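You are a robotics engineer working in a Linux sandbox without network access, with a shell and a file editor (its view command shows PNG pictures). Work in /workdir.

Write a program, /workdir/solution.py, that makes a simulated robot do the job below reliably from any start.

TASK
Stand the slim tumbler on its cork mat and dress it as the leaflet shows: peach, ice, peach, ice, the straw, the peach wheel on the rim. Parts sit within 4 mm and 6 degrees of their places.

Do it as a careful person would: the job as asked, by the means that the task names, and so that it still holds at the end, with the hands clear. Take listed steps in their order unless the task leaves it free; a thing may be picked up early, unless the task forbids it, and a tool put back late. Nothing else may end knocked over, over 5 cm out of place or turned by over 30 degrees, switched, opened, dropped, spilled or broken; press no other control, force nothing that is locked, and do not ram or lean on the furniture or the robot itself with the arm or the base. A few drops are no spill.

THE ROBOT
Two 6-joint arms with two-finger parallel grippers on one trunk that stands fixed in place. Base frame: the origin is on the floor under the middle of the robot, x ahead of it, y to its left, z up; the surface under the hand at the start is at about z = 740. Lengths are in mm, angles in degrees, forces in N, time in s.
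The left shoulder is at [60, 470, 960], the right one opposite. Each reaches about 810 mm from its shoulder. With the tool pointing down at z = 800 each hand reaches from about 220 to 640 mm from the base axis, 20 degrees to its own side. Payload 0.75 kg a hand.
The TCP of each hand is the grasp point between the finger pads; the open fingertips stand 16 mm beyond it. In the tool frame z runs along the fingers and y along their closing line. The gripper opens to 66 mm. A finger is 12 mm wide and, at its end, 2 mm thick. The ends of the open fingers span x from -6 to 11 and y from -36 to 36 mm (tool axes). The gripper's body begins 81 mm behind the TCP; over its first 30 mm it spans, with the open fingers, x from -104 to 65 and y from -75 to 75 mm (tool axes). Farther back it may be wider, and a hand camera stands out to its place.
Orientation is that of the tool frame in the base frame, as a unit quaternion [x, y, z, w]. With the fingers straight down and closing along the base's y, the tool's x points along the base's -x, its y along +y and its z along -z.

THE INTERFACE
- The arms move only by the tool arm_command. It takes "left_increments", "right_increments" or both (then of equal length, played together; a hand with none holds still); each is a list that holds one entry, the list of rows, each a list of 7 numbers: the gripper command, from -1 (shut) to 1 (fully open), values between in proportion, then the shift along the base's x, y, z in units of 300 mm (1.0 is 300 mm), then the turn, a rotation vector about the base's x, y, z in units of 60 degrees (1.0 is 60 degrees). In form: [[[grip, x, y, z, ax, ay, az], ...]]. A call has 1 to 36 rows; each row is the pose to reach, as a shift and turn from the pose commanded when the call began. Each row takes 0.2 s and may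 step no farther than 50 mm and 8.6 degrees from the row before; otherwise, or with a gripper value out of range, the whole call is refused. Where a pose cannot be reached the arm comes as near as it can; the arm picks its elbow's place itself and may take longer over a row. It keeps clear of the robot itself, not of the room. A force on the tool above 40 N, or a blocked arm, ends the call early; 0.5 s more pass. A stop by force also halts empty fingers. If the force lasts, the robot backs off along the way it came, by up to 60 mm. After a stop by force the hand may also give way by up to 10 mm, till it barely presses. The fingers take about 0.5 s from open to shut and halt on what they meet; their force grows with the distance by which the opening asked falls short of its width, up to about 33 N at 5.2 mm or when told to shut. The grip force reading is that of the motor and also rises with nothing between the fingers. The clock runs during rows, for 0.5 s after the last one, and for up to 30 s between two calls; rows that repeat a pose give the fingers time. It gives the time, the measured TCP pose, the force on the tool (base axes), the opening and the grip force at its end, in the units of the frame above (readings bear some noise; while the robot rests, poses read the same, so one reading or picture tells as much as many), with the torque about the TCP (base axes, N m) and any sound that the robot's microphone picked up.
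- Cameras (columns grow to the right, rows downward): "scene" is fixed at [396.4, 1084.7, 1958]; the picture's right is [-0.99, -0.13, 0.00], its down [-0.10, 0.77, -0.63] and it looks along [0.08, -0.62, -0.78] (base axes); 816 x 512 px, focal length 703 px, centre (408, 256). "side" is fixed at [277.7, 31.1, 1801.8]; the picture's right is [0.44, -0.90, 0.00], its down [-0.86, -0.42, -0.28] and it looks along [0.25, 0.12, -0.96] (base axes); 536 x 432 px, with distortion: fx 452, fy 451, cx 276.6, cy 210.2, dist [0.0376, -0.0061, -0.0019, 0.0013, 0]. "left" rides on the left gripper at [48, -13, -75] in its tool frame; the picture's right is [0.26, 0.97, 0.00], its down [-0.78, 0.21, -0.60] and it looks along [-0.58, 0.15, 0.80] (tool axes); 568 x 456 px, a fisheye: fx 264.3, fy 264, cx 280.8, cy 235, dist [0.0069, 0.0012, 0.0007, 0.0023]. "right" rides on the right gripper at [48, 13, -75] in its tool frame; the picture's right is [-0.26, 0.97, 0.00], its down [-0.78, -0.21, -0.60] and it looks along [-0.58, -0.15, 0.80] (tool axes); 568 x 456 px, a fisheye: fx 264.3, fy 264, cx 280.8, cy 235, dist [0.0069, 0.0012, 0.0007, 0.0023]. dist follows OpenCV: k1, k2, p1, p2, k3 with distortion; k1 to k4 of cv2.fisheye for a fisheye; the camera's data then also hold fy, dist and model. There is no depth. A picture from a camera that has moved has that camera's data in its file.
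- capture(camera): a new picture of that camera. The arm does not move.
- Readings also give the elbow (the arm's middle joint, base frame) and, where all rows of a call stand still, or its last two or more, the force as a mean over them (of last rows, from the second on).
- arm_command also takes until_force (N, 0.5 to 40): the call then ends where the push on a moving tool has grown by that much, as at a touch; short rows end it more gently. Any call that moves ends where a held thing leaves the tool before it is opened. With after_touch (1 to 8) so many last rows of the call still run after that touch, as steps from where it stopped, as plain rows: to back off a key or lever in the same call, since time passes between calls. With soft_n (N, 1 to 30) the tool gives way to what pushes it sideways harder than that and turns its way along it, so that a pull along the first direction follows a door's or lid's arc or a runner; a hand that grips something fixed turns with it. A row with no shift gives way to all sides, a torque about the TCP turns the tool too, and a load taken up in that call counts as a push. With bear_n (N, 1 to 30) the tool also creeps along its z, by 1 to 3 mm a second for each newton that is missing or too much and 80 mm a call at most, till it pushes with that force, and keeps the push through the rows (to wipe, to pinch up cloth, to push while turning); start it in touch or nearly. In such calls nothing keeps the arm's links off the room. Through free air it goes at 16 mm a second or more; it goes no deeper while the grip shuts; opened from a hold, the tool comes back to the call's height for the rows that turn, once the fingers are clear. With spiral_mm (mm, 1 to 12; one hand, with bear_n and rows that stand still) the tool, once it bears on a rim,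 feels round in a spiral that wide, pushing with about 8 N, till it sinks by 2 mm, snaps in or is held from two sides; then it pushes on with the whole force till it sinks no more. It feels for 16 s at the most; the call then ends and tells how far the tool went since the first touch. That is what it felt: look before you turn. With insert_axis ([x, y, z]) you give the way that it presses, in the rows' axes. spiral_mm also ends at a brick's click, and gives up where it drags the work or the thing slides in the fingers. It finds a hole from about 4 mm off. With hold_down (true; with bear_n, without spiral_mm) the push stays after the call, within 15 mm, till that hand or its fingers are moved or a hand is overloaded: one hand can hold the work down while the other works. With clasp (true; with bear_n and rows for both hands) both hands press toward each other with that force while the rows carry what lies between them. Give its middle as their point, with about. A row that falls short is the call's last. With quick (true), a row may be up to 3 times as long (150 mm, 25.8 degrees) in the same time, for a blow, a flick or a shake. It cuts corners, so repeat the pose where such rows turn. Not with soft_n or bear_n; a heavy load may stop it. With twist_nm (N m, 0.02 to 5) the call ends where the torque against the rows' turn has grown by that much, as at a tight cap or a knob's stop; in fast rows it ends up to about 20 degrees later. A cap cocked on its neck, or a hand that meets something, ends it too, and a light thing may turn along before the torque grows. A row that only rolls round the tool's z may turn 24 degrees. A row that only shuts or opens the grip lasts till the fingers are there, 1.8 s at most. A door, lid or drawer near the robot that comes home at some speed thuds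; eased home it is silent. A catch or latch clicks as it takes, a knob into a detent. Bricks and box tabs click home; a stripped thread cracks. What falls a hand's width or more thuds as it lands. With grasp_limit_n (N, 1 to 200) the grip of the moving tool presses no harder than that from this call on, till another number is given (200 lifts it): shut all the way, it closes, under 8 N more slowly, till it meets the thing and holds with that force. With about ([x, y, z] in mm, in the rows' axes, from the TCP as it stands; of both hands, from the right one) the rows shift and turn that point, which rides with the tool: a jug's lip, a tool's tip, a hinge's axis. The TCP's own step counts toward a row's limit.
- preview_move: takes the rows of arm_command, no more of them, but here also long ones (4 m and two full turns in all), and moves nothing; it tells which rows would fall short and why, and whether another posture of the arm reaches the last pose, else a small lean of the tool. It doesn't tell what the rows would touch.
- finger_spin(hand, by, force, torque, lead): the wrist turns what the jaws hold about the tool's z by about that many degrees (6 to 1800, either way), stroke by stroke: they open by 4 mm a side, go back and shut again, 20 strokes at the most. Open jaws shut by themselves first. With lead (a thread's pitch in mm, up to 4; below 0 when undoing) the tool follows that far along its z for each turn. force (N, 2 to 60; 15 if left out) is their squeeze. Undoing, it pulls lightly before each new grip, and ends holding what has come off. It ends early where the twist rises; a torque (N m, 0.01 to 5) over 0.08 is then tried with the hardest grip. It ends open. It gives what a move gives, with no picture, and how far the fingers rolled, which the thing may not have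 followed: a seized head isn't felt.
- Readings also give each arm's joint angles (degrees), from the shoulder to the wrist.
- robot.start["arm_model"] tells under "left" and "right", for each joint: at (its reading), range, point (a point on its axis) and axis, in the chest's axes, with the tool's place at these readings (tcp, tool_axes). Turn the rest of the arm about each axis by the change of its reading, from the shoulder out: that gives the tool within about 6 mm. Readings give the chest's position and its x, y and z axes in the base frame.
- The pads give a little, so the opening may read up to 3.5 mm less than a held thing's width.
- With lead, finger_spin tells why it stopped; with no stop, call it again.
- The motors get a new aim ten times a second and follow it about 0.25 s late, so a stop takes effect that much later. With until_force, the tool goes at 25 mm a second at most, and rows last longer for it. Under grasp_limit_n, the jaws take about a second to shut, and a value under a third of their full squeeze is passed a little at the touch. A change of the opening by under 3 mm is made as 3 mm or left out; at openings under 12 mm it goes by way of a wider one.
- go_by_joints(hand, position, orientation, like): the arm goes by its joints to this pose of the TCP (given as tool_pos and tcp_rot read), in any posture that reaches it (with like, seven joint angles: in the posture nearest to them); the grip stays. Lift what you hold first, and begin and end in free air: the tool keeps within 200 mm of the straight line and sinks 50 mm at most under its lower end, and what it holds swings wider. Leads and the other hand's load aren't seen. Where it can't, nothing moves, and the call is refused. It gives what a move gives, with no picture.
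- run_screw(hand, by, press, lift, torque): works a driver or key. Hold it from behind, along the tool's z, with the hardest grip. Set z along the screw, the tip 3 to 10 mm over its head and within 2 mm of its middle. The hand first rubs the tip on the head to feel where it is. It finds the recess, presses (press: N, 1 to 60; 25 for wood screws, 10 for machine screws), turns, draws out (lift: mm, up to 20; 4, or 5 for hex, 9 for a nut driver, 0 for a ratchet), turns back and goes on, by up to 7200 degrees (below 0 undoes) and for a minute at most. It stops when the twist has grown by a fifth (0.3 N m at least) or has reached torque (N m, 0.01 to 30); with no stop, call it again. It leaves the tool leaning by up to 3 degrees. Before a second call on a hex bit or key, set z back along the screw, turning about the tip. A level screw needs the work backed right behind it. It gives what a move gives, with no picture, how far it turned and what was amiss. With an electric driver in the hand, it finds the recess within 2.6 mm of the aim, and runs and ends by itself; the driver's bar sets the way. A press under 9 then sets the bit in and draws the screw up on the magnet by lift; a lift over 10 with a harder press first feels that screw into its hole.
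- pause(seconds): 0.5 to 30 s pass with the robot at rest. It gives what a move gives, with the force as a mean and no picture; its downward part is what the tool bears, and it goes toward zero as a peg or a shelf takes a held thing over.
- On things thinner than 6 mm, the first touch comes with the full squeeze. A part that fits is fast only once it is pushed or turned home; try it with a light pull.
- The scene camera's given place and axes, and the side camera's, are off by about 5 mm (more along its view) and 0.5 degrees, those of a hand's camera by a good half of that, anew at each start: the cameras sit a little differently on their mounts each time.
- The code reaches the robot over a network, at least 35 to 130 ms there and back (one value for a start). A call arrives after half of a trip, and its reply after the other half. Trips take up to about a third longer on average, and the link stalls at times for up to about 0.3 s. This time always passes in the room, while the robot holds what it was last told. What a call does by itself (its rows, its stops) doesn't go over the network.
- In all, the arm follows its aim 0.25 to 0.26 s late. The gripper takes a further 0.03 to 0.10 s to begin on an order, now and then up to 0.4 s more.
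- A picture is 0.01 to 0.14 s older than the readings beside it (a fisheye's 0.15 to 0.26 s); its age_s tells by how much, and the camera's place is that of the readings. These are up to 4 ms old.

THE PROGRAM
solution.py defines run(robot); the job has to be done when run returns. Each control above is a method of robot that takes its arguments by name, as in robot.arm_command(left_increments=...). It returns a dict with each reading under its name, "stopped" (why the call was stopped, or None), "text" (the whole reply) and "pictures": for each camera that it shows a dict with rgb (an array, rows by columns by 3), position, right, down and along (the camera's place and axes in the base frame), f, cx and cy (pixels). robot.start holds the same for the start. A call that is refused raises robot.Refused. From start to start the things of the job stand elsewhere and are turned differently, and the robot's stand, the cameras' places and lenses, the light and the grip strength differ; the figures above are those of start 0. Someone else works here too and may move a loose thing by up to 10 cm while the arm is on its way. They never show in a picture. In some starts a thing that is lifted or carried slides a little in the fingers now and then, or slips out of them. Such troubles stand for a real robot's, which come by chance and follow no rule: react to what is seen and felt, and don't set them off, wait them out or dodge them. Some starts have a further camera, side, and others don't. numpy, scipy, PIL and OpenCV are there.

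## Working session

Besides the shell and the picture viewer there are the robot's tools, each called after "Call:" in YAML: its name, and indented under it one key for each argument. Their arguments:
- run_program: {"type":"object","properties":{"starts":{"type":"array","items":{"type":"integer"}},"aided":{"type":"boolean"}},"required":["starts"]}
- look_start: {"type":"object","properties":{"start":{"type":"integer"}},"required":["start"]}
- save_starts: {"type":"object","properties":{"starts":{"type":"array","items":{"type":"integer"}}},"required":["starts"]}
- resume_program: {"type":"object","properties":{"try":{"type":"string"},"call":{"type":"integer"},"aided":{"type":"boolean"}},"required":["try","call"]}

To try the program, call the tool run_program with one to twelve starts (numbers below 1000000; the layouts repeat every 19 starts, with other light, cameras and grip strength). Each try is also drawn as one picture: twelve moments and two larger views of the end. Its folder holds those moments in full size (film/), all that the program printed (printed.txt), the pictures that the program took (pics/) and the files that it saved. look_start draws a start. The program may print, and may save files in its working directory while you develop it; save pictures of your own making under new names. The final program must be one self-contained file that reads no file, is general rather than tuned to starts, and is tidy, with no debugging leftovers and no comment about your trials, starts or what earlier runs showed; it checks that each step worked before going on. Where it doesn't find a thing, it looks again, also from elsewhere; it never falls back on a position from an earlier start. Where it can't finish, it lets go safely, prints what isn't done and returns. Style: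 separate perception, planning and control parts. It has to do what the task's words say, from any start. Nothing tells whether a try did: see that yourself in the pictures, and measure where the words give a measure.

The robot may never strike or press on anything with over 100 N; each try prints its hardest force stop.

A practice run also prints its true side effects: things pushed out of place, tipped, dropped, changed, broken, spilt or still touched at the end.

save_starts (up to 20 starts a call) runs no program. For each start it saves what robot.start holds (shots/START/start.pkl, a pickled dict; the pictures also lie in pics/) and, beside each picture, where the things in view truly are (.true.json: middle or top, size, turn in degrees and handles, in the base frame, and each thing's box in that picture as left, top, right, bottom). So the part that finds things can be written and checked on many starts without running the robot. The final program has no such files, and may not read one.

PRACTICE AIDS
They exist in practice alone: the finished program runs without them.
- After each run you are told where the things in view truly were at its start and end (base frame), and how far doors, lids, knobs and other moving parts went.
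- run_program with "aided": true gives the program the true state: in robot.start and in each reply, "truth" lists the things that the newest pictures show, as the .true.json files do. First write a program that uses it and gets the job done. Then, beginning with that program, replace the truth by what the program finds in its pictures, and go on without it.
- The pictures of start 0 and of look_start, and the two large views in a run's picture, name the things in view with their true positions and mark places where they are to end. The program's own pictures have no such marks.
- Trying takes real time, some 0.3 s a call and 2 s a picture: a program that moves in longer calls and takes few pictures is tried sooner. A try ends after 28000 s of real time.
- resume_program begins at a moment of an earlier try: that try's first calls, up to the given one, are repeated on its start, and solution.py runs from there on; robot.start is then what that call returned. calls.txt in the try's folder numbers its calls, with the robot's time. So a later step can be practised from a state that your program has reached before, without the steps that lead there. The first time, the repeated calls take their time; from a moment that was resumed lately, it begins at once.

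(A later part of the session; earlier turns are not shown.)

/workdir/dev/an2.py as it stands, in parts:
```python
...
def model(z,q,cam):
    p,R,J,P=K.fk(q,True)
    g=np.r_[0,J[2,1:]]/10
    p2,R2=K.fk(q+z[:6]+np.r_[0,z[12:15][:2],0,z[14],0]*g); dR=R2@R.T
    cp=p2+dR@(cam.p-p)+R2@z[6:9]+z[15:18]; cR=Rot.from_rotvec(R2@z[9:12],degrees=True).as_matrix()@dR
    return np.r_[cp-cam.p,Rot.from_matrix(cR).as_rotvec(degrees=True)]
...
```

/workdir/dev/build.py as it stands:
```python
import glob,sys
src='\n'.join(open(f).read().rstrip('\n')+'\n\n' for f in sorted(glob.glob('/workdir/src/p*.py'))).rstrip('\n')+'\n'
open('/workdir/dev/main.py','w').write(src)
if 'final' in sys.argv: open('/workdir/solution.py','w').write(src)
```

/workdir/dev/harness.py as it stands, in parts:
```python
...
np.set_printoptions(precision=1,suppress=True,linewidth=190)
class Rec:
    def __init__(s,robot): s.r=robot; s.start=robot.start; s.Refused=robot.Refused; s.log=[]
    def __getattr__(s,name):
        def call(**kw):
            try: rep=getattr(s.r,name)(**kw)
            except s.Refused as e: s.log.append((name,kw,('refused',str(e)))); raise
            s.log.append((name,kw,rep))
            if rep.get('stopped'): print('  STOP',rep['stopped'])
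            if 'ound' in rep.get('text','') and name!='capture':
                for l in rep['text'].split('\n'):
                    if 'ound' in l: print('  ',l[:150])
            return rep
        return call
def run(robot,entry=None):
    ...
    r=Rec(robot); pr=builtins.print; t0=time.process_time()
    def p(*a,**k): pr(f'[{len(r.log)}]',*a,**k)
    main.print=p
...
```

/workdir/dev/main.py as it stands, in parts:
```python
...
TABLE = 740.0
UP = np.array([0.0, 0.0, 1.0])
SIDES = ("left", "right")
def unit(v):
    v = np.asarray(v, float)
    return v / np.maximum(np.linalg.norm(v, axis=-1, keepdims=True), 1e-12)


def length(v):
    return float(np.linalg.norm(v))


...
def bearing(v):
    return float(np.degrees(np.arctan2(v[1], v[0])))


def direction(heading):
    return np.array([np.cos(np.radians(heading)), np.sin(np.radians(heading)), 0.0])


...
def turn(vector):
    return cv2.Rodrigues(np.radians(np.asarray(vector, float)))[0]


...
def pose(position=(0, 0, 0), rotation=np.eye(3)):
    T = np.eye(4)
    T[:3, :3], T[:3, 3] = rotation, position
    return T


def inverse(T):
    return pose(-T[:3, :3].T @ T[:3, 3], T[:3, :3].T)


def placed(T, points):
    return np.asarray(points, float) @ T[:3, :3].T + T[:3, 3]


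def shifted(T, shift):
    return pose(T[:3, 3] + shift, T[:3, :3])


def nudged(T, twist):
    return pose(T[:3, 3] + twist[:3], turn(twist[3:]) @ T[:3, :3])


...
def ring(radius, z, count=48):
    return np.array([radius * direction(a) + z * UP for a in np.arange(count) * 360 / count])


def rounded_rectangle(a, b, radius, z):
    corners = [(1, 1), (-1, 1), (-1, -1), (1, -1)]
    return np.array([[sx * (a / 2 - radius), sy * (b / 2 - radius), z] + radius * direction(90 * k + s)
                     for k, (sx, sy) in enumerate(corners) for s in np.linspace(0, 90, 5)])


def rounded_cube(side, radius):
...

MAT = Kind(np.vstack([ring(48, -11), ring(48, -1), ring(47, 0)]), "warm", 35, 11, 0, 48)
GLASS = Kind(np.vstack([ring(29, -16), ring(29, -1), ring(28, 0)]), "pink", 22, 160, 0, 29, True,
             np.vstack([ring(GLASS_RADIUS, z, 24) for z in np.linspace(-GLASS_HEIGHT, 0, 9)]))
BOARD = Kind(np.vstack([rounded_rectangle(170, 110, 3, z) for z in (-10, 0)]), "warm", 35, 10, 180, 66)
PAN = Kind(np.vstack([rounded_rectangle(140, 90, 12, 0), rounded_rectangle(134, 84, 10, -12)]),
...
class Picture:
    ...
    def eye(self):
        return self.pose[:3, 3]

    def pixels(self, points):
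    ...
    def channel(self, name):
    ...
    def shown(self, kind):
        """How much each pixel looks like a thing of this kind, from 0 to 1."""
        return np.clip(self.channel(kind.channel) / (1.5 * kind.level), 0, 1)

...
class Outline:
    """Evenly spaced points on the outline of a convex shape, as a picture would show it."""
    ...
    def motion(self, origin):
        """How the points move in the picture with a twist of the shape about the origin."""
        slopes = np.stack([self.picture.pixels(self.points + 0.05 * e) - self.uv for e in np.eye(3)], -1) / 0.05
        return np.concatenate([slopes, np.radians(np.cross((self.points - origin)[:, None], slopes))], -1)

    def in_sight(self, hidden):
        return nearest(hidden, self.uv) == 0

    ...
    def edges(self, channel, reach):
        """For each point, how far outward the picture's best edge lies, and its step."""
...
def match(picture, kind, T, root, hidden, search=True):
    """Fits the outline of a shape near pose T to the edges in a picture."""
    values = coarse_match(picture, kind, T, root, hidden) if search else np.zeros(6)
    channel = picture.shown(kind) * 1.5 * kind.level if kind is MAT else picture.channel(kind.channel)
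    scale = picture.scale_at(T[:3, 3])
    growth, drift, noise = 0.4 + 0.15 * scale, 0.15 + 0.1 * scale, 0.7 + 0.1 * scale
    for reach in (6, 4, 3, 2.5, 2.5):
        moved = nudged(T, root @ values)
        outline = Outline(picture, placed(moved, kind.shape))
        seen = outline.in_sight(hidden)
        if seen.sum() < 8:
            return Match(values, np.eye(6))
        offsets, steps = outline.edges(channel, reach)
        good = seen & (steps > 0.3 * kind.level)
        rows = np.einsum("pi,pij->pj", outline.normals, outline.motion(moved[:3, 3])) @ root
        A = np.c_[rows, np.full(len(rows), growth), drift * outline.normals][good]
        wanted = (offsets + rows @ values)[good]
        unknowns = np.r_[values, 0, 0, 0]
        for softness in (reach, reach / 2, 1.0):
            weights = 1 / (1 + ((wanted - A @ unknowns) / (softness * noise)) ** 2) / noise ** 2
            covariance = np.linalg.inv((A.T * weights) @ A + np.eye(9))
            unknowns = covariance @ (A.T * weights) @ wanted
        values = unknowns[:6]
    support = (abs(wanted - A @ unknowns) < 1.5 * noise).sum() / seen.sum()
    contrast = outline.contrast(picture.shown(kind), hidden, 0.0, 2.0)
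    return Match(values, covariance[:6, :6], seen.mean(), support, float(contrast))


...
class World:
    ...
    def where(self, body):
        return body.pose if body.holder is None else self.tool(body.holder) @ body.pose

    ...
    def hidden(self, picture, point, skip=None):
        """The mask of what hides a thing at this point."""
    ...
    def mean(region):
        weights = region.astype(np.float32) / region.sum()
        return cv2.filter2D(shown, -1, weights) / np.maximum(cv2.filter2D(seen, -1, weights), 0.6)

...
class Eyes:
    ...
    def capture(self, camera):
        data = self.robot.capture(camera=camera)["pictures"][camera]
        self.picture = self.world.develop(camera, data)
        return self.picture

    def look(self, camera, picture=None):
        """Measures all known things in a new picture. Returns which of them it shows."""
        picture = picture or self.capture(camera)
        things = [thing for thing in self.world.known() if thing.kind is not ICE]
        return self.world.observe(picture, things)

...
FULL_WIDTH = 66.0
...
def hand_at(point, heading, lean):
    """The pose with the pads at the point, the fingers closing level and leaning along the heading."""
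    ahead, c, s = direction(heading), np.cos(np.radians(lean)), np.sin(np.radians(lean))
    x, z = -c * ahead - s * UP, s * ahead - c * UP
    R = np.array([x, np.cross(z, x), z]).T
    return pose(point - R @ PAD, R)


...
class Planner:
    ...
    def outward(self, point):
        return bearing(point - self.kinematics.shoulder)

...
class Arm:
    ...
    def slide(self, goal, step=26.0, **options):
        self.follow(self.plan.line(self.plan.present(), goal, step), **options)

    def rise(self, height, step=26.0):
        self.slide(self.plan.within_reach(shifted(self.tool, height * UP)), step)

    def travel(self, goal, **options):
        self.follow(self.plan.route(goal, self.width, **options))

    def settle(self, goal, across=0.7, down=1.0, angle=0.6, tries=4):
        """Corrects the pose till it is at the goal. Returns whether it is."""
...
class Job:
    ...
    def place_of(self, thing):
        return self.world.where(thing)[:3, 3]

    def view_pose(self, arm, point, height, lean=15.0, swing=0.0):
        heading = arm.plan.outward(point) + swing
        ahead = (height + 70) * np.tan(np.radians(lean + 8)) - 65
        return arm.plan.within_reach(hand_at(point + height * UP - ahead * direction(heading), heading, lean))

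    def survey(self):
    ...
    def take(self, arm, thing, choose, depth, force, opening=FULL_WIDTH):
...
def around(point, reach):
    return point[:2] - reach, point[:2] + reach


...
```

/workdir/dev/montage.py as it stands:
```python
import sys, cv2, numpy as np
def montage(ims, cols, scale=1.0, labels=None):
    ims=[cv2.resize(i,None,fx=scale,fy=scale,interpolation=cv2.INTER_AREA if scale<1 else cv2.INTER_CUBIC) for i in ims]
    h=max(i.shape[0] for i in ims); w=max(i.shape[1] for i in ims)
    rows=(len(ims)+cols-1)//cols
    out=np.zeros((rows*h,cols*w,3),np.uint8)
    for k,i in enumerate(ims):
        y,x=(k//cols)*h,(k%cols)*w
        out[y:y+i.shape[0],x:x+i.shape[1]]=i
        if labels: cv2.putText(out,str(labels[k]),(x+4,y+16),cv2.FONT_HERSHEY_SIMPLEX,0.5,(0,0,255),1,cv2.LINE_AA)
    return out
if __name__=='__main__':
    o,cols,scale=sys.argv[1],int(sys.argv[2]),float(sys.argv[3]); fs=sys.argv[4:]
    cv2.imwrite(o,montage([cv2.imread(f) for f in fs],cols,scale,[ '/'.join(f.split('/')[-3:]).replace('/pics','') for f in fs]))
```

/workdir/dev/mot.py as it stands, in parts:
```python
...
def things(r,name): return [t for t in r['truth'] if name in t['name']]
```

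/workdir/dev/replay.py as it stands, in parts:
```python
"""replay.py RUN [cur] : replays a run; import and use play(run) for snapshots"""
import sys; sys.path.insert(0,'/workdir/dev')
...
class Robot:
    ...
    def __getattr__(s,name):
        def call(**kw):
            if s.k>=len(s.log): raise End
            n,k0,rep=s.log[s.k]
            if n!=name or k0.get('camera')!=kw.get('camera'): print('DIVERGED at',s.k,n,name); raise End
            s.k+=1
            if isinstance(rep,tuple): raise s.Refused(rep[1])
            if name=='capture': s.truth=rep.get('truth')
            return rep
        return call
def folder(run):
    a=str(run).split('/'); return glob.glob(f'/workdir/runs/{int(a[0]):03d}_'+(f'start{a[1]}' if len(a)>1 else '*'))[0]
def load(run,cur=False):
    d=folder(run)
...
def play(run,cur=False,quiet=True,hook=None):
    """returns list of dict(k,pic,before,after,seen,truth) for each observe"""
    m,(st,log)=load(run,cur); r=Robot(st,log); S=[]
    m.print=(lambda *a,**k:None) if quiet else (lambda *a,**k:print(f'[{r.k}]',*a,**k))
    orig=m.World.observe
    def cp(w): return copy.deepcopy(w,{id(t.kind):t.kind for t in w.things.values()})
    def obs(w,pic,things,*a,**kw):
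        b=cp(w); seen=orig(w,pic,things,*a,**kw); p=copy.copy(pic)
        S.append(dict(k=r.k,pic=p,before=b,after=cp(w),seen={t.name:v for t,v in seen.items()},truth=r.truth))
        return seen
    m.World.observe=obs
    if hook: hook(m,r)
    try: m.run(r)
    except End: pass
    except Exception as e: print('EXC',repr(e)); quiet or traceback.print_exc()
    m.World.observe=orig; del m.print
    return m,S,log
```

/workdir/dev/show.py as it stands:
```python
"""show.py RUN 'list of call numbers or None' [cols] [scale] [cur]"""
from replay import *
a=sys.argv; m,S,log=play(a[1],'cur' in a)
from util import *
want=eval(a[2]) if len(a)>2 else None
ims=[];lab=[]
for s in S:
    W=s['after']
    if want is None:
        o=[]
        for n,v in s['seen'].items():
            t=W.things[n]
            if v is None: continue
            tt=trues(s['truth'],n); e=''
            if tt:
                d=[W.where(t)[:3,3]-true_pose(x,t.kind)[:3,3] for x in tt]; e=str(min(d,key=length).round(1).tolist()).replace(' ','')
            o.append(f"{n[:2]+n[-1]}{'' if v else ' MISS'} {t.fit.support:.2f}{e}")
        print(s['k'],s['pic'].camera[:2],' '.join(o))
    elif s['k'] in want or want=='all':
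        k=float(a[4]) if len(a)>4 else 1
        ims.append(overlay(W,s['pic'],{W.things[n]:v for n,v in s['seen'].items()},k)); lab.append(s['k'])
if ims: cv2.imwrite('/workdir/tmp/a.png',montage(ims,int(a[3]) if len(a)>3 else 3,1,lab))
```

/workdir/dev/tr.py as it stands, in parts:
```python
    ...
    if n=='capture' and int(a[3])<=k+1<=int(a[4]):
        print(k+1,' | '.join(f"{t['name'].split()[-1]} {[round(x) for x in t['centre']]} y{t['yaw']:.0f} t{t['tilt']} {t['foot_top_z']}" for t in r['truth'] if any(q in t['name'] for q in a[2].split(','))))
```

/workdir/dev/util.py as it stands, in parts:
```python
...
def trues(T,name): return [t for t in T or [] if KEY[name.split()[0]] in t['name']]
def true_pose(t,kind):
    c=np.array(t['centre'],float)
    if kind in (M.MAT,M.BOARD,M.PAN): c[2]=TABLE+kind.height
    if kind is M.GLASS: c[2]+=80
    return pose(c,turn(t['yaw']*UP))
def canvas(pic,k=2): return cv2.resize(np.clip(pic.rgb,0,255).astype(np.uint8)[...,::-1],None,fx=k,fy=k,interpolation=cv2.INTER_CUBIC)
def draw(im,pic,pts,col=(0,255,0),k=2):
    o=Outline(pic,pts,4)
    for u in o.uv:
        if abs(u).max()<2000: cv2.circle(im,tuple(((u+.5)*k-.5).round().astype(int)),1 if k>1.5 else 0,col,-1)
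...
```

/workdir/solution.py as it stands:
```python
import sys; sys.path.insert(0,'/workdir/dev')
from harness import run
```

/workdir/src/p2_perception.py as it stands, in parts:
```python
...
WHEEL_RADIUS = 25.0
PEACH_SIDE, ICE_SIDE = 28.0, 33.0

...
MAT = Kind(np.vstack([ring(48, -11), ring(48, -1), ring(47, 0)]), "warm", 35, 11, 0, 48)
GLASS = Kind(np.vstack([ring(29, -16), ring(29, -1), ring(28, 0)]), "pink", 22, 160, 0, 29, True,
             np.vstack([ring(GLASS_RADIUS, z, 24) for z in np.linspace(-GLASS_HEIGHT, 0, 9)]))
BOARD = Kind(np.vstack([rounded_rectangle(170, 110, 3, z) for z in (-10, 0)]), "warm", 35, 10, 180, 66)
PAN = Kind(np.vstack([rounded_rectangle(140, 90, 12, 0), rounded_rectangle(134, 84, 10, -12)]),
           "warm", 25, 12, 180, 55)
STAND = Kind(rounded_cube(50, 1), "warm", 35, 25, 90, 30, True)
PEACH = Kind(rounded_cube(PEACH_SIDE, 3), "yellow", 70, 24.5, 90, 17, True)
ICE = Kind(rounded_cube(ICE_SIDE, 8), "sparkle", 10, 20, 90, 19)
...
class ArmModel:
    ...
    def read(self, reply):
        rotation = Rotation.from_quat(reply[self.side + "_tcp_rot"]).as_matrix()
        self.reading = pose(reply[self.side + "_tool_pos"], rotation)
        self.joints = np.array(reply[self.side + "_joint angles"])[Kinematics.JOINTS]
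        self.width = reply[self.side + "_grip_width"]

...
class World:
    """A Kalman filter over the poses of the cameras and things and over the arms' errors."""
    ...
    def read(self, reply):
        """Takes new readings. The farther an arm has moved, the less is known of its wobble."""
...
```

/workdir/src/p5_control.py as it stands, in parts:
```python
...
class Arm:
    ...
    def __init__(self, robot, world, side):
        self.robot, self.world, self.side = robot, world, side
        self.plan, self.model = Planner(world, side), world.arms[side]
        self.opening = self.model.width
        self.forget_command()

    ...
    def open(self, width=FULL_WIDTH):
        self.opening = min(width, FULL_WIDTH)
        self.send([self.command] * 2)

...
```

View /workdir/tmp/a.png

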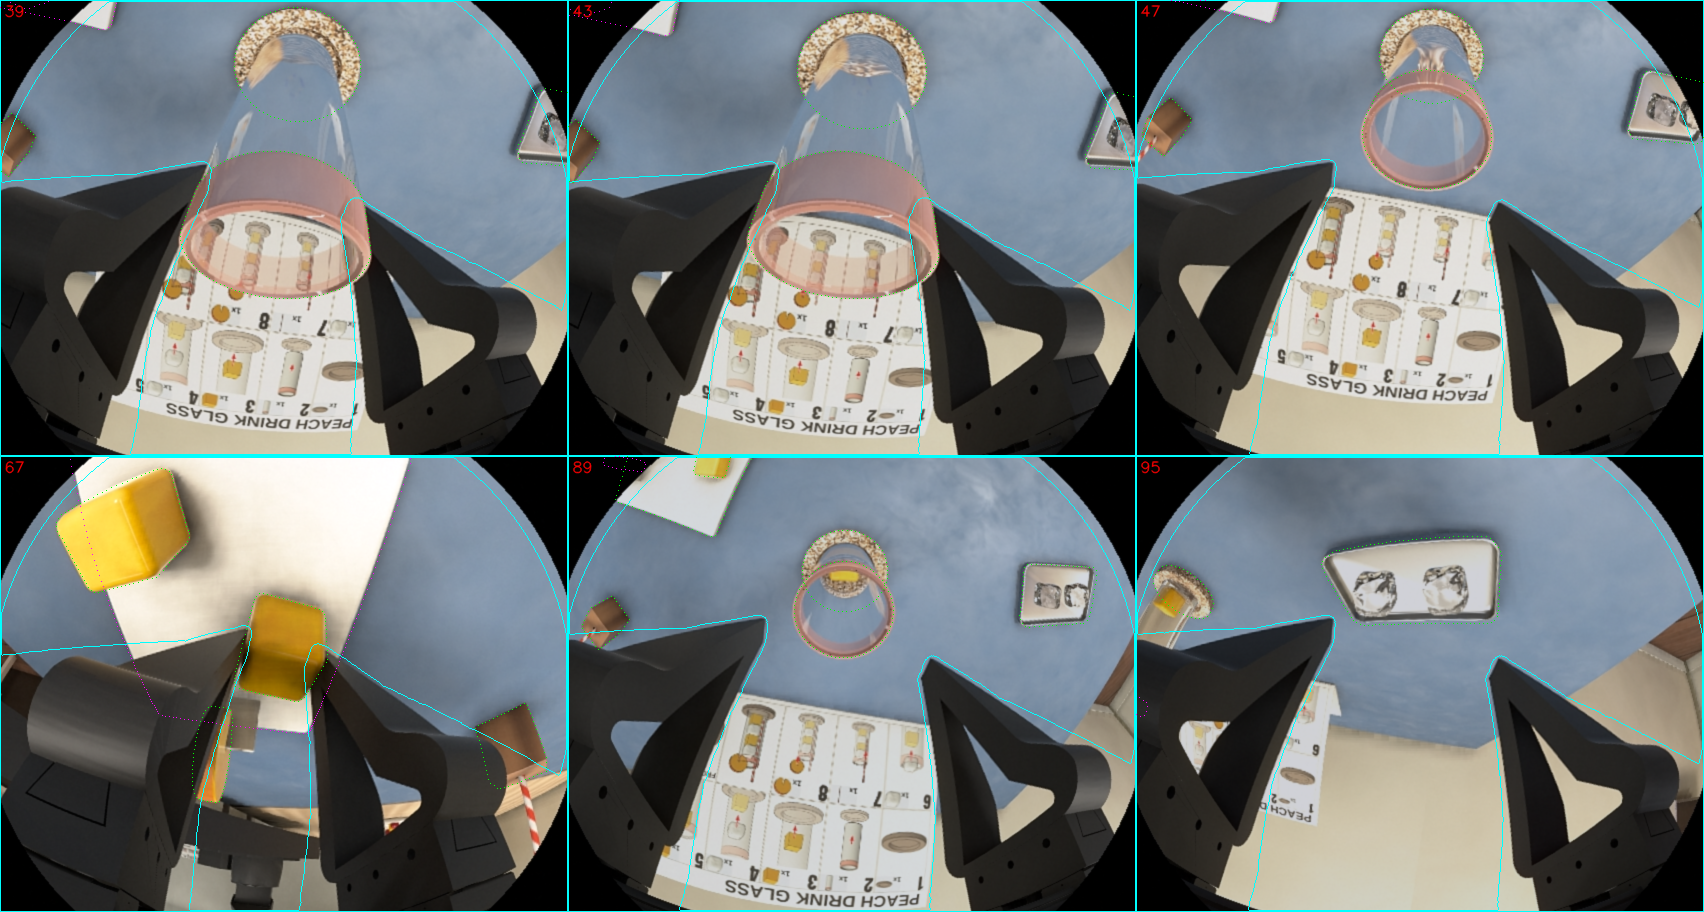

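```bash
cd /workdir/dev; cat > t5.py <<'EOF'
from replay import *
m,S,log=play('7/1')
from util import *
ims=[]
for k,name in [(17,'glass'),(47,'glass'),(64,'peach 1'),(95,'pan')]:
    s=[x for x in S if x['k']==k][0]; W=s['after']; p=s['pic']; t=W.things[name]
    im=canvas(p,4); draw(im,p,placed(W.where(t),t.kind.shape),k=4); u=(p.pixels(W.where(t)[:3,3])*4).astype(int)
    ims.append(im[max(u[1]-330,0):u[1]+270,u[0]-425:u[0]+425])
cv2.imwrite('../tmp/a.png',montage(ims,2,1))
EOF
python t5.py
```

```text
(no output)
```

View /workdir/tmp/a.png

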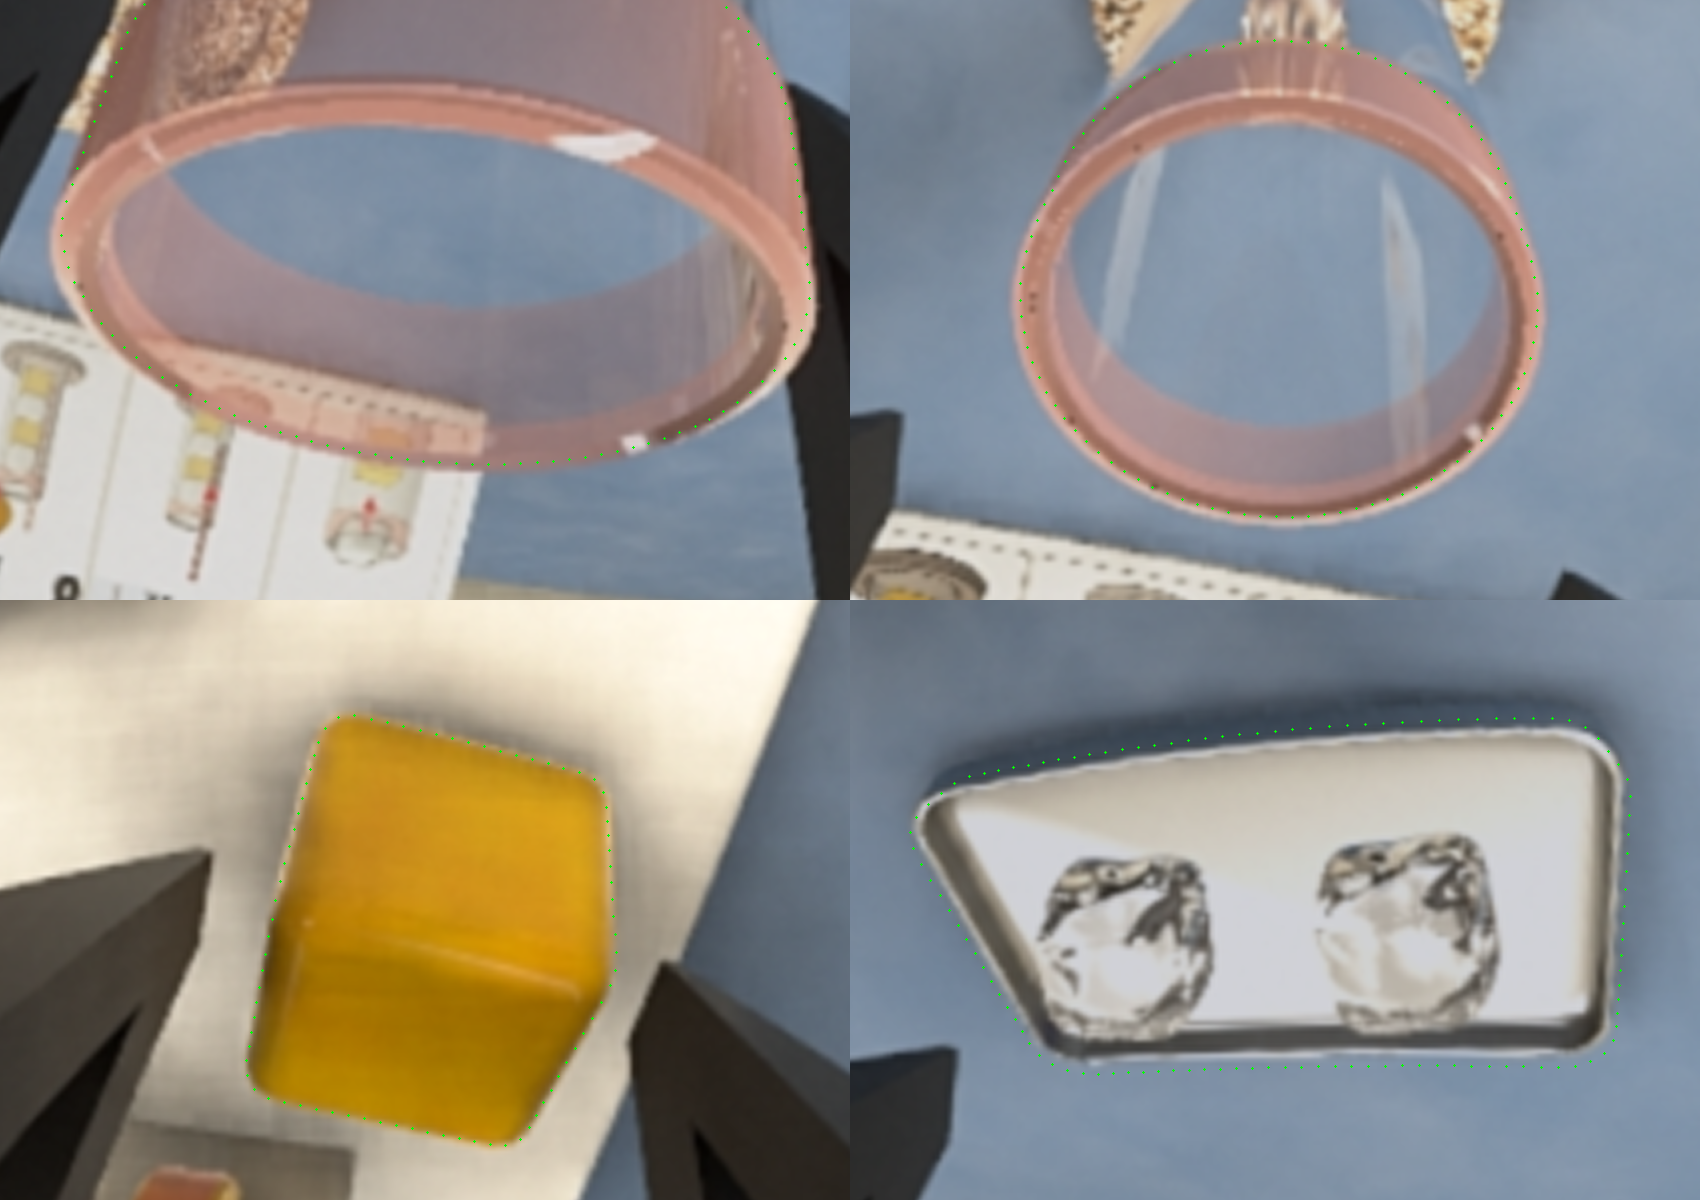

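```bash
cd /workdir/dev; cat > shapes.py <<'EOF'
# bundle adjustment of the shapes over recorded runs
from replay import *
import sys
RUNS=sys.argv[1].split(',')
import scipy.sparse as sp, scipy.sparse.linalg as spl
data=[]
for run in RUNS:
    m,S,log=play(run); data.append(S)
from util import *
def lip(r,w,n=5): return [ring(r-w+w*np.cos(a),-w+w*np.sin(a)) for a in np.radians(np.linspace(-30,90,n))]
SH={'mat':([48,47,0,48],lambda p:np.vstack([ring(p[3],-11),ring(p[0],-1.5+p[2]),ring(p[1],p[2])])),
 'glass':([29.3,1.6,28.8,-16,0],lambda p:np.vstack([ring(p[2],p[3])]+lip(p[0],p[1]))+[0,0,p[4]]),
 'board':([170,110,3,0,0],lambda p:np.vstack([rounded_rectangle(p[0]-p[4],p[1]-p[4],p[2],-10),rounded_rectangle(p[0],p[1],p[2],p[3])])),
 'pan':([137,87,11,0,4],lambda p:np.vstack([rounded_rectangle(p[0],p[1],p[2],p[3]),rounded_rectangle(p[0]-p[4],p[1]-p[4],p[2]-1,-12)])),
 'stand':([50,1],lambda p:rounded_cube(p[0],p[1])),
 'peach':([28.5,3,0],lambda p:rounded_cube(p[0],p[1])+[0,0,p[2]]),
 'wheel':([25,5,0],lambda p:np.vstack([ring(p[0],s*p[1])[:,[0,2,1]] for s in(-1,1)])+[0,0,p[2]])}
PS={'mat':[1,1,.3,1],'glass':[1,1,1,2,.3],'board':[1,1,2,.3,2],'pan':[3,3,3,1,4],'stand':[1,1],'peach':[1,2,.5],'wheel':[1,1,.5]}
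idx={};prior=[];x0=[]
def var(key,vals,sig):
    if key not in idx: idx[key]=np.arange(len(x0),len(x0)+len(vals)); x0.extend(vals); prior.extend(sig)
    return idx[key]
for n in SH: var(n,SH[n][0],PS[n])
obs=[]
for ri,S in enumerate(data):
    for s in S:
        p=s['pic']; W=s['after']
        if p.camera not in SIDES: continue
        L=[];off=[]
        for n,v in s['seen'].items():
            t=W.things[n]; b=n.split()[0]; tt=trues(s['truth'],n)
            if not v or t.holder or not tt or b not in SH: continue
            q=min(tt,key=lambda x:length(W.where(t)[:3,3]-true_pose(x,t.kind)[:3,3]))
            if q['tilt']!=0: continue
            T=true_pose(q,t.kind)
            if b=='peach': T[2,3]=q['foot_top_z'][0]+14.5
            hid=W.hidden(p,W.where(t)[:3,3],t); L.append((b,t.kind,T,hid,(ri,n,tuple(q['centre']),q['yaw']))); off.append((W.where(t)[:3,3],T[:3,3]))
        if len(L)<3 and not(len(L)==2 and 'glass' in [l[0] for l in L]): continue
        a,b=map(np.array,zip(*off)); ac,bc=a-a.mean(0),b-b.mean(0); yaw=np.degrees(np.arctan2(np.cross(ac,bc)[:,2].sum(),(ac*bc)[:,:2].sum())); R=turn(yaw*UP)
        G=pose((b.mean(0)-R@a.mean(0))*[1,1,0],R); cam=G@p.pose; ci=var(('cam',ri,s['k']),[0]*6,[4,4,3,.7,.7,.7])
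        for b,kind,T,hid,key in L: obs.append((p,cam,ci,b,kind,T,hid,var(key,[0,0,0],[.3,.3,.3]),var(('bias',ri,kind.channel,b=='mat'),[0],[.5])))
x0=np.array(x0,float); x=x0.copy(); prior=np.array(prior)
from scipy.spatial import cKDTree
for it,reach in enumerate([7,5,4,3,2.5,2.5]):
    rows=[];cols=[];vals=[];res=[];n=0;who=[]
    shp={b:SH[b][1](x[idx[b]]) for b in SH}; dsh={b:[(SH[b][1](x[idx[b]]+1e-3*e)-shp[b])/1e-3 for e in np.eye(len(idx[b]))] for b in SH}
    for p,cam,ci,b,kind,T,hid,ti,bi in obs:
        p.pose=nudged(cam,x[ci]); TT=nudged(T,np.r_[x[ti][:2],0,0,0,x[ti][2]]); C=placed(TT,shp[b]); o=Outline(p,C,4)
        if not len(o.uv): continue
        ch=p.shown(kind)*1.5*kind.level if b=='mat' else p.channel(kind.channel)
        d,st=o.edges(ch,reach); ok=o.in_sight(hid)&(st>0.3*kind.level)
        if ok.sum()<8: continue
        Jt=np.einsum('pi,pij->pj',o.normals,o.motion(TT[:3,3])); Jc=-np.einsum('pi,pij->pj',o.normals,o.motion(p.eye))
        # support vertices: those nearest to the tangent plane
        N=unit(Jt[:,:3]); h=(C[None]-o.points[:,None]); depth=(h*N[:,None]).sum(-1); dist=np.linalg.norm(h,axis=-1)+1e-3
        w=np.exp(np.minimum(depth,0)/0.03)/dist+1e-12; w/=w.sum(1,keepdims=True)
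        Js=np.stack([((w@(D@TT[:3,:3].T))*Jt[:,:3]).sum(1) for D in dsh[b]],1)
        J=np.c_[Jc,Jt[:,[0,1,5]],Js,np.ones(len(d))][ok]; r=(d-x[bi])[ok]; wt=np.sqrt(1/(1+(r/max(.6,reach/4))**2))/1.5
        cc=np.r_[ci,ti,idx[b],bi]; rows.append(np.repeat(np.arange(n,n+len(r)),len(cc))); cols.append(np.tile(cc,len(r))); vals.append((J*wt[:,None]).ravel()); res.append(r*wt); n+=len(r); who+=[(b,r)]
    A=sp.csr_matrix((np.concatenate(vals),(np.concatenate(rows),np.concatenate(cols))),shape=(n,len(x))); r=np.concatenate(res)
    x+=spl.spsolve((A.T@A+sp.diags(1/prior**2)).tocsc(),A.T@r-(x-x0)/prior**2)
for b in SH: print(b,x[idx[b]],'med|r|',np.median(abs(np.concatenate([r for k,r in who if k==b] or [[0]]))).round(2))
for ch in [('warm',True),('warm',False),('pink',False),('yellow',False)]: print(ch,np.array([x[v][0] for k,v in idx.items() if k[0]=='bias' and k[2:]==ch]))
EOF
time python shapes.py 7/0,7/1,7/3,7/4,7/6
```

```text
mat [48.83 47.34  1.02 46.06] med|r| 0.23
glass [ 29.62   1.91  29.29 -17.73   0.27] med|r| 0.23
board [167.17 104.06   5.95  -0.96  -6.67] med|r| 0.31
pan [139.54  88.63  10.15   0.09  21.03] med|r| 0.28
stand [49.65  1.51] med|r| 0.23
peach [27.15  1.94 -0.46] med|r| 0.46
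wheel [24.65  4.7   0.35] med|r| 0.34
('warm', True) [ 0.65  0.43  0.37  0.8  -0.05]
('warm', False) [-0.78  0.18  0.23 -0.2   0.64]
('pink', False) [-0.39 -0.23 -0.27 -0.37  0.76]
('yellow', False) [ 0.18 -0.02 -0.06  0.06 -0.69]
real	0m42.618s
user	0m38.845s
sys	0m2.696s
```

```bash
cd /workdir/dev; cat > t5.py <<'EOF'
from replay import *
a=sys.argv; want=eval(a[1]); z=float(a[2]); SS={}
for run in {w[0] for w in want}: m,SS[run],log=play(run)
from util import *
ims=[]
for run,k,name in want:
    s=min(SS[run],key=lambda x:abs(x['k']-k)); W=s['after']; p=s['pic']; t=W.things[name]
    im=canvas(p,z); draw(im,p,placed(W.where(t),t.kind.shape),k=z); u=(p.pixels(W.where(t)[:3,3])*z).astype(int)
    im=cv2.copyMakeBorder(im,300,300,425,425,0); ims.append(im[u[1]:u[1]+600,u[0]:u[0]+850])
cv2.imwrite('../tmp/a.png',montage(ims,2,1))
EOF
python t5.py "[('7/1',53,'board'),('7/4',62,'board'),('7/6',4,'board'),('7/1',24,'mat')]" 3
```

```text
(no output)
```

View /workdir/tmp/a.png

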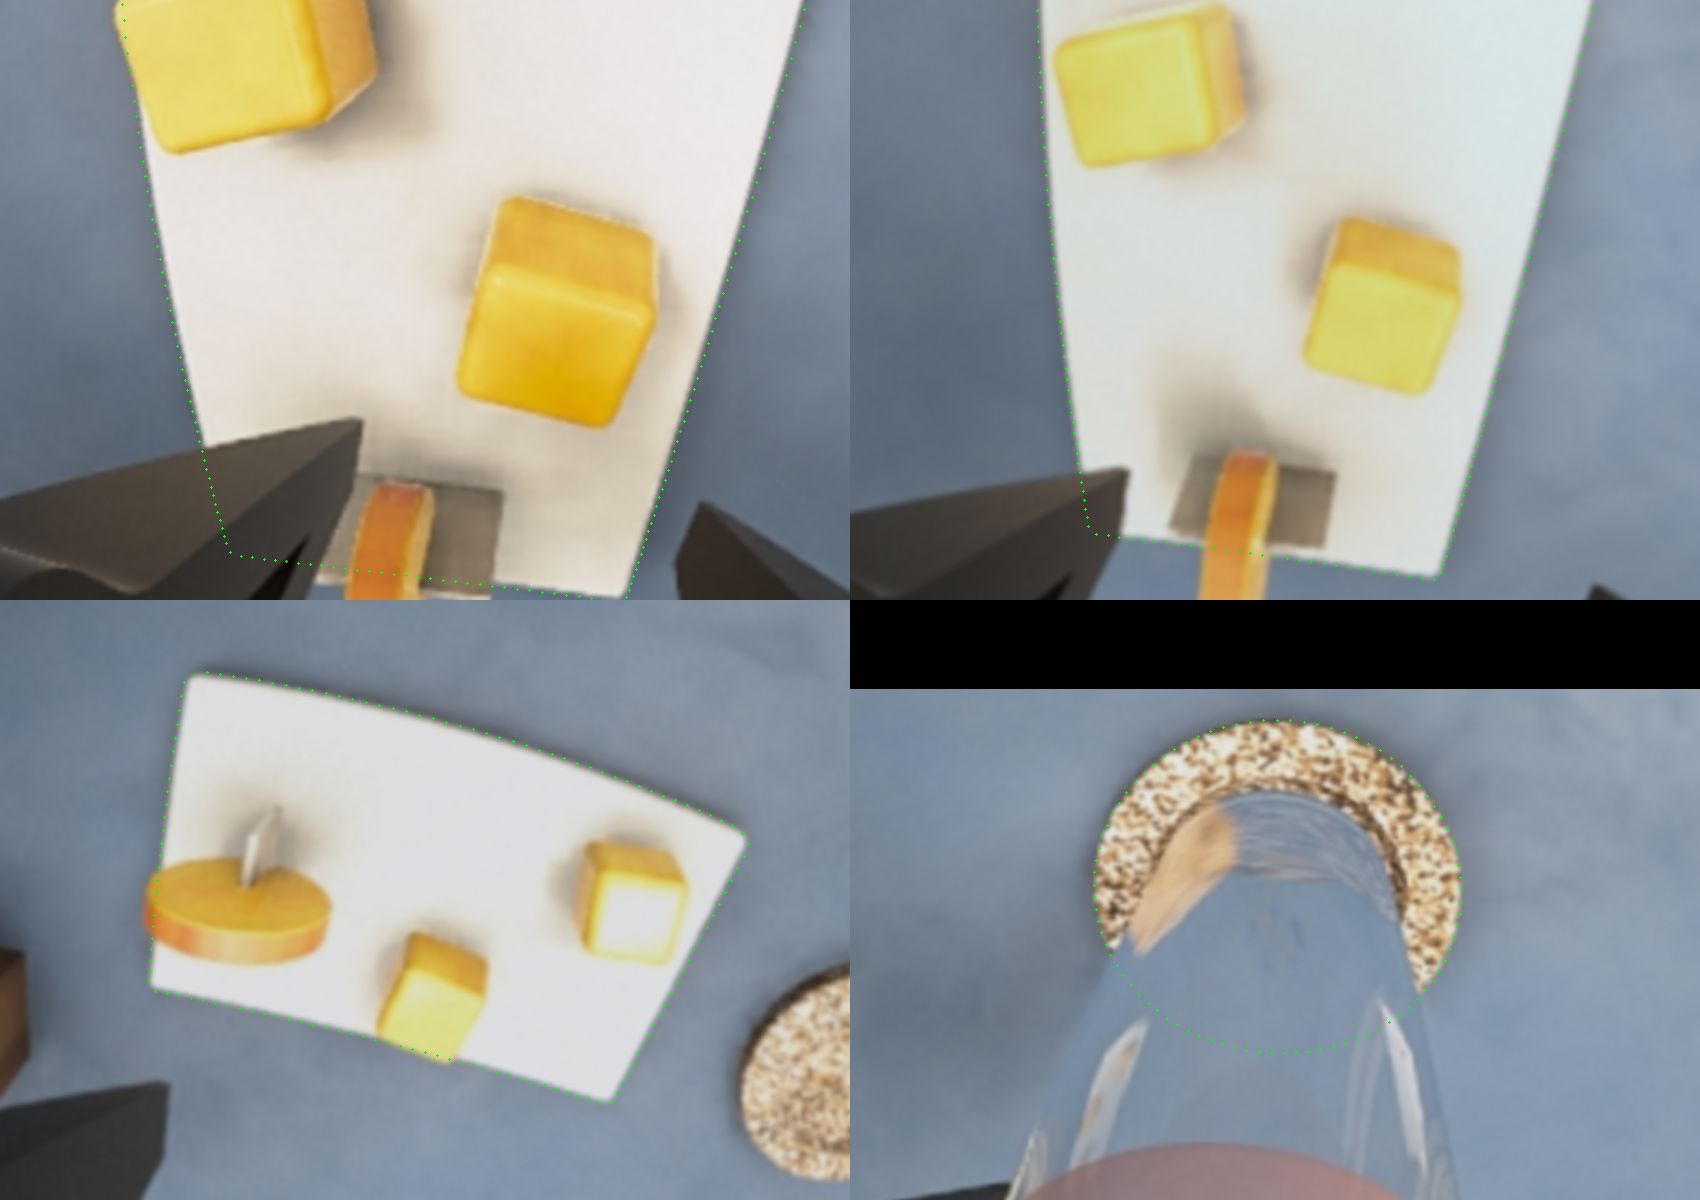

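```bash
cd /workdir/dev; python - <<'EOF'
s=open('replay.py').read()
old=s[s.index("            n,k0,rep=s.log[s.k]"):s.index("            s.k+=1\n")]
s=s.replace(old,'''            n,k0,rep=s.log[s.k]
            while name=='capture' and n!='capture':
                if not isinstance(rep,tuple): s.world.read(rep); s.last=rep
                s.k+=1
                if s.k>=len(s.log): raise End
                n,k0,rep=s.log[s.k]
            if name!='capture' and n=='capture': return dict(s.last,stopped=None)
            if k0.get('camera')!=kw.get('camera'): print('DIVERGED at',s.k,n,name); raise End
            if name!='capture': s.last=rep
''')
s=s.replace("    m.World.observe=obs\n","    m.World.observe=obs; init=m.World.__init__\n    def ini(w,*a): init(w,*a); r.world=w\n    m.World.__init__=ini\n").replace("m.World.observe=orig; del","m.World.observe=orig; m.World.__init__=init; del")
open('replay.py','w').write(s)
s=open('shapes.py').read()
s=s.replace("play(run)","play(run,True)").replace("'board':[1,1,2,.3,2]","'board':[.2,.2,1,.1,.3]").replace("'pan':([137,87,11,0,4]","'pan':([139.5,89,10,0,20]").replace("[29.3,1.6,28.8,-16,0]","[29.5,1.8,29.1,-17.5,0]").replace("[1,1,1,2,.3]","[1,1,1,2,.1]").replace("'mat':[1,1,.3,1]","'mat':[1,1,.1,1]").replace("[7,5,4,3,2.5,2.5]","[9,7,5,4,3,2.5,2.5]")
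open('shapes.py','w').write(s)
s=open('../src/p2_perception.py').read()
s=s.replace('np.vstack([ring(29, -16), ring(29, -1), ring(28, 0)])','np.vstack([ring(r, z) for r, z in [(29.2, -17.6), (29.5, -1.8), (29, -0.5), (27.7, 0)]])')
s=s.replace('rounded_rectangle(140, 90, 12, 0), rounded_rectangle(134, 84, 10, -12)','rounded_rectangle(139.5, 89, 10, 0), rounded_rectangle(120, 70, 9, -12)')
s=s.replace('rounded_cube(PEACH_SIDE, 3)','rounded_cube(PEACH_SIDE, 2.2)').replace('PEACH_SIDE, ICE_SIDE = 28.0','PEACH_SIDE, ICE_SIDE = 27.5')
open('../src/p2_perception.py','w').write(s)
s=open('../src/p5_control.py').read()
s=s.replace("self.opening = self.model.width","self.opening = FULL_WIDTH")
open('../src/p5_control.py','w').write(s)
EOF
python build.py; python shapes.py 7/0,7/1,7/3,7/4,7/6,6; python show.py 7/1 None 3 1 cur | cut -c1-200 | head -40
```

```text
mat [48.5  47.09  0.01 46.74] med|r| 0.18
glass [ 29.94   2.2   29.55 -18.21   0.05] med|r| 0.27
board [169.74 109.71   3.11  -0.27   0.42] med|r| 0.16
pan [142.52  91.92  12.3   -0.83  22.24] med|r| 0.17
stand [50.17  1.1 ] med|r| 0.19
peach [27.29  2.01 -0.14] med|r| 0.42
wheel [24.75  4.64  0.89] med|r| 0.27
('warm', True) [0.28 0.32 0.29 0.4  0.31 0.4 ]
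('warm', False) [-0.39 -0.38 -0.35 -0.34 -0.46 -0.72]
('pink', False) [-0.03  0.31 -0.01  0.19  0.21  0.51]
('yellow', False) [ 0.08 -0.03 -0.12 -0.2  -0.01 -0.3 ]
0 sc 
0 si mat 0.69[7.2,8.3,0.1] gls 1.00[5.4,9.6,0.0] bod 0.97[7.6,7.3,0.1] pan 0.98[3.4,8.5,-0.1] std 0.84[8.8,8.2,-0.2]
2 le mat 1.00[4.4,9.8,0.1] gls 1.00[3.0,10.6,0.0] bod 0.91[5.2,9.4,0.0] pan 1.00[1.2,9.5,-0.1] std 1.00[5.5,10.3,-0.2]
4 le mat 0.95[2.8,7.3,0.2] bod 0.92[3.6,6.2,-0.1] std 0.86[4.6,7.3,-0.1]
7 le mat 0.97[2.0,6.7,0.2] gls 1.00[0.6,7.6,0.1] bod 1.00[2.9,5.3,-0.0] pan 1.00[-1.9,6.7,-0.2] std 0.97[4.0,6.2,-0.1] pe1 1.00[2.6,5.9,0.4] pe2 1.00[2.0,5.8,0.4]
9 le mat 0.88[1.9,6.3,0.3] gls 0.98[0.4,7.3,0.2] bod 1.00[2.8,4.9,-0.0] pan 0.99[-2.1,6.4,-0.2] std 1.00[4.1,5.7,-0.0] pe1 1.00[2.5,5.5,0.4] pe2 1.00[1.9,5.5,0.4]
12 le mat 0.84[1.8,5.8,0.3] gls 0.92[0.4,6.9,0.2] bod 0.92[2.8,4.2,0.0] pan 0.94[-2.3,5.7,-0.2] std 1.00[4.0,4.9,-0.0] pe1 1.00[2.4,4.9,0.3] pe2 0.93[1.7,5.0,0.4]
17 le gls 0.95[0.4,6.9,0.1] bod 0.96[2.7,4.0,0.0] pan 0.93[-2.4,5.7,-0.1] pe2 0.95[1.7,4.8,0.4]
20 le gls 0.98[-0.2,7.2,0.5] bod 0.96[2.8,3.8,0.0] pan 0.95[-2.3,5.5,-0.1] pe2 0.95[1.8,4.6,0.4]
22 le gls 0.99[0.8,6.3,0.3] bod 0.92[2.9,3.6,0.0] pan 0.94[-2.2,5.4,-0.1] pe2 0.89[1.9,4.5,0.4]
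24 le mat 1.00[0.6,5.6,0.4] gls 1.00[4.1,6.5,-0.3] pan 0.97[-3.4,5.1,-0.1] std 0.96[3.2,4.9,-0.0]
25 le mat 1.00[0.3,5.6,0.4] gls 1.00[4.0,6.3,-0.5] pan 0.97[-3.7,5.0,-0.1] std 0.96[3.0,5.0,-0.0]
31 le mat 1.00[0.2,5.7,0.5] gls 0.98[3.2,6.2,-1.1] pan 0.97[-3.8,5.0,-0.2] std 0.96[2.9,5.1,-0.0]
32 le mat 1.00[0.1,5.8,0.5] gls 1.00[3.1,6.2,-1.1] pan 0.97[-3.8,5.0,-0.2] std 0.96[2.9,5.2,-0.1]
37 le mat 1.00[0.1,6.0,0.6] gls 0.97[3.5,5.8,-1.0] pan 0.97[-3.9,5.1,-0.2] std 0.96[3.1,5.4,-0.1]
39 le mat 1.00[0.1,6.0,0.6] gls 1.00[3.0,6.6,-0.7] pan 0.97[-3.9,5.1,-0.2] std 0.96[3.1,5.5,-0.1]
41 le mat 1.00[0.1,6.1,0.6] gls 0.99[4.0,6.5,-0.8] pan 0.97[-3.8,5.1,-0.2] std 0.95[3.2,5.5,-0.1]
43 le mat 1.00[0.2,6.1,0.6] gls 0.98[3.5,6.4,-1.0] pan 0.97[-3.8,5.2,-0.2] std 0.95[3.3,5.6,-0.1]
45 le mat 0.98[1.6,5.7,0.7] gls 0.99[2.1,6.3,-1.1] pan 0.97[-2.2,4.8,-0.2] std 1.00[4.6,4.9,-0.1]
47 le mat 1.00[1.4,5.7,0.7] gls 0.94[2.0,6.4,-1.0] pan 1.00[-2.4,4.8,-0.2] std 0.94[4.5,5.0,-0.1]
50 le bod 1.00[1.9,4.7,-0.0] std 0.97[3.0,6.0,-0.1] pe1 1.00[1.6,5.5,0.3] pe2 0.98[0.8,5.2,0.3] whl 0.93[1.0,4.7,0.1]
52 le bod 0.88[1.6,5.0,-0.1] std 0.98[2.6,6.3,-0.1] pe1 1.00[1.3,5.7,0.2] pe2 0.90[0.5,5.5,0.3] whl 0.94[0.6,4.9,0.2]
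58 le bod 0.89[1.4,5.0,-0.1] std 1.00[2.4,6.2,-0.1] pe1 1.00[1.2,5.7,0.2] pe2 0.87[0.3,5.6,0.3] whl 0.89[0.4,4.9,0.3]
64 le bod 0.85[1.2,5.1,-0.2] std 1.00[2.3,6.3,-0.1] pe1 1.00[1.0,5.6,0.1] pe2 0.71[0.2,5.7,0.3] whl 0.81[0.2,5.0,0.4]
67 le std 1.00[2.3,6.4,-0.1] pe1 0.89[0.6,5.5,0.1] pe2 0.79[0.2,5.7,0.4] whl 0.76[0.2,5.1,0.4]
69 le bod 1.00[1.1,5.2,-0.2] std 0.96[2.2,6.5,-0.1] pe1 0.83[-0.1,5.8,-0.2] pe2 0.97[0.1,5.8,0.4]
71 le mat 1.00[-0.5,6.8,0.7] gls 1.00[0.7,7.4,-0.9] pan 1.00[-3.7,5.8,-0.2] std 0.94[2.1,6.6,-0.1] pe1 0.86[1.5,7.4,-2.1]
77 le mat 1.00[-0.6,6.9,0.7] gls 1.00[0.6,7.4,-0.7] pan 1.00[-3.8,5.8,-0.2] std 0.93[2.1,6.7,-0.2] pe1 0.94[0.8,7.4,-2.0]
82 le mat 1.00[-0.6,6.9,0.7] gls 1.00[0.4,7.5,-0.4] pan 0.98[-3.9,5.7,-0.2] std 0.96[2.1,6.8,-0.2] pe1 0.86[0.8,7.1,-2.1]
89 le mat 1.00[-0.4,6.9,0.7] gls 1.00[0.6,7.5,-0.3] bod 1.00[1.1,5.3,-0.2] pan 0.99[-3.5,5.7,-0.2] std 1.00[2.2,6.7,-0.2] pe2 1.00[0.2,5.9,0.3]
91 le pan 0.99[-3.7,6.1,-0.3]
93 le pan 0.98[-3.8,6.6,-0.4]
95 le mat 1.00[-1.0,7.1,0.8] pan 1.00[-3.9,6.6,-0.5]
97 le pan 0.91[-3.6,6.5,-0.5]
99 le pan 0.96[-3.5,6.7,-0.6]
```

```bash
cd /workdir/dev; python - <<'EOF'
s=open('../src/p2_perception.py').read()
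s=s.replace('[(29.2, -17.6), (29.5, -1.8), (29, -0.5), (27.7, 0)]','[(29.6, -18.2), (30, -2.2), (29.4, -0.6), (27.8, 0)]')
s=s.replace('rounded_rectangle(139.5, 89, 10, 0), rounded_rectangle(120, 70, 9, -12)','rounded_rectangle(142, 91.5, 12, -0.7), rounded_rectangle(120, 70, 11, -12)')
s=s.replace('[ring(48, -11), ring(48, -1), ring(47, 0)]','[ring(46.9, -11), ring(48.7, -1.5), ring(47.3, 0)]')
s=s.replace('rounded_rectangle(170, 110, 3, z)','rounded_rectangle(169.3, 109.3, 3, z)')
open('../src/p2_perception.py','w').write(s)
EOF
python build.py
cat > exp1.py <<'EOF'
import harness
from main import *
import main as M
def entry(robot):
    job=Job(robot); job.survey(); W=job.world; arm=job.left; eyes=job.eyes; th=job.things['peach 1']
    def tr(key,near):
        T=[t for t in robot.capture(camera='left')['truth'] if key in t['name']]; return min(T,key=lambda t:length(np.array(t['centre'])-near))
    spot=np.array([500,200,TABLE+14.3]); 
    if length(job.place_of(job.mat)[:2]-spot[:2])<130: spot=job.place_of(job.mat)*[1,1,0]+[-105,-15,TABLE+14.3]
    off=job.place_of(th)-tr('piece',job.place_of(th))['centre']; off[2]=0
    conds=[(18,0,4,5,14),(0,0,4,5,14),(18,-3,4,5,14),(18,3,4,5,14),(18,0,-3,5,14),(18,0,4,5,40),(18,0,4,2,14),(0,-3,0,5,40)]
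    for rep in range(2):
      for lean,dx,dz,force,op in conds:
        def choose():
            T=W.where(th); p=T[:3,3]
            return arm.plan.choose([(0,hand_at(p+dz*UP-dx*direction(h),h,lean)) for q in (0,90,180,270) for h in [bearing(T[:3,0])+q]],44,[th])
        job.take(arm,th,choose,14-dz,force,44); arm.rise(30)
        G=hand_at(spot+(140+dz)*UP,arm.plan.outward(spot),lean); arm.travel(shifted(G,15*UP)); arm.slide(G,8); arm.settle(G)
        eyes.look('left'); a=tr('piece',job.place_of(th)-off); c=np.array(a['centre']); rel=placed(inverse(arm.tool),c+off)
        arm.open(arm.width+op); th.pose=th.holder=None; arm.open()
        arm.travel(job.view_pose(arm,spot,200)); b=tr('piece',c*[1,1,0]+[0,0,755]); d=np.array(b['centre'])-c; h=arm.plan.outward(spot)
        print((lean,dx,dz,force,op),'in tool',rel,'before',a['tilt'],a['yaw'],'after',b['tilt'],b['yaw'],'moved fwd/left %.0f %.0f'%(d@direction(h),d@direction(h+90)))
        eyes.look('left')
        assert eyes.spot(eyes.picture,th,z=b['centre'][2],area=around(np.array(b['centre'])+off,20))
def run(robot):
    harness.QUIET=True; harness.run(robot,entry)
EOF
sed -i "s/    def p(\*a,\*\*k): pr(/    def p(*a,**k): QUIET or pr(/; s/^class Rec:/QUIET=False\nclass Rec:/" harness.py
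printf "import sys; sys.path.insert(0,'/workdir/dev')\nfrom exp1 import run\n" > ../solution.py
```

```text
(no output)
```

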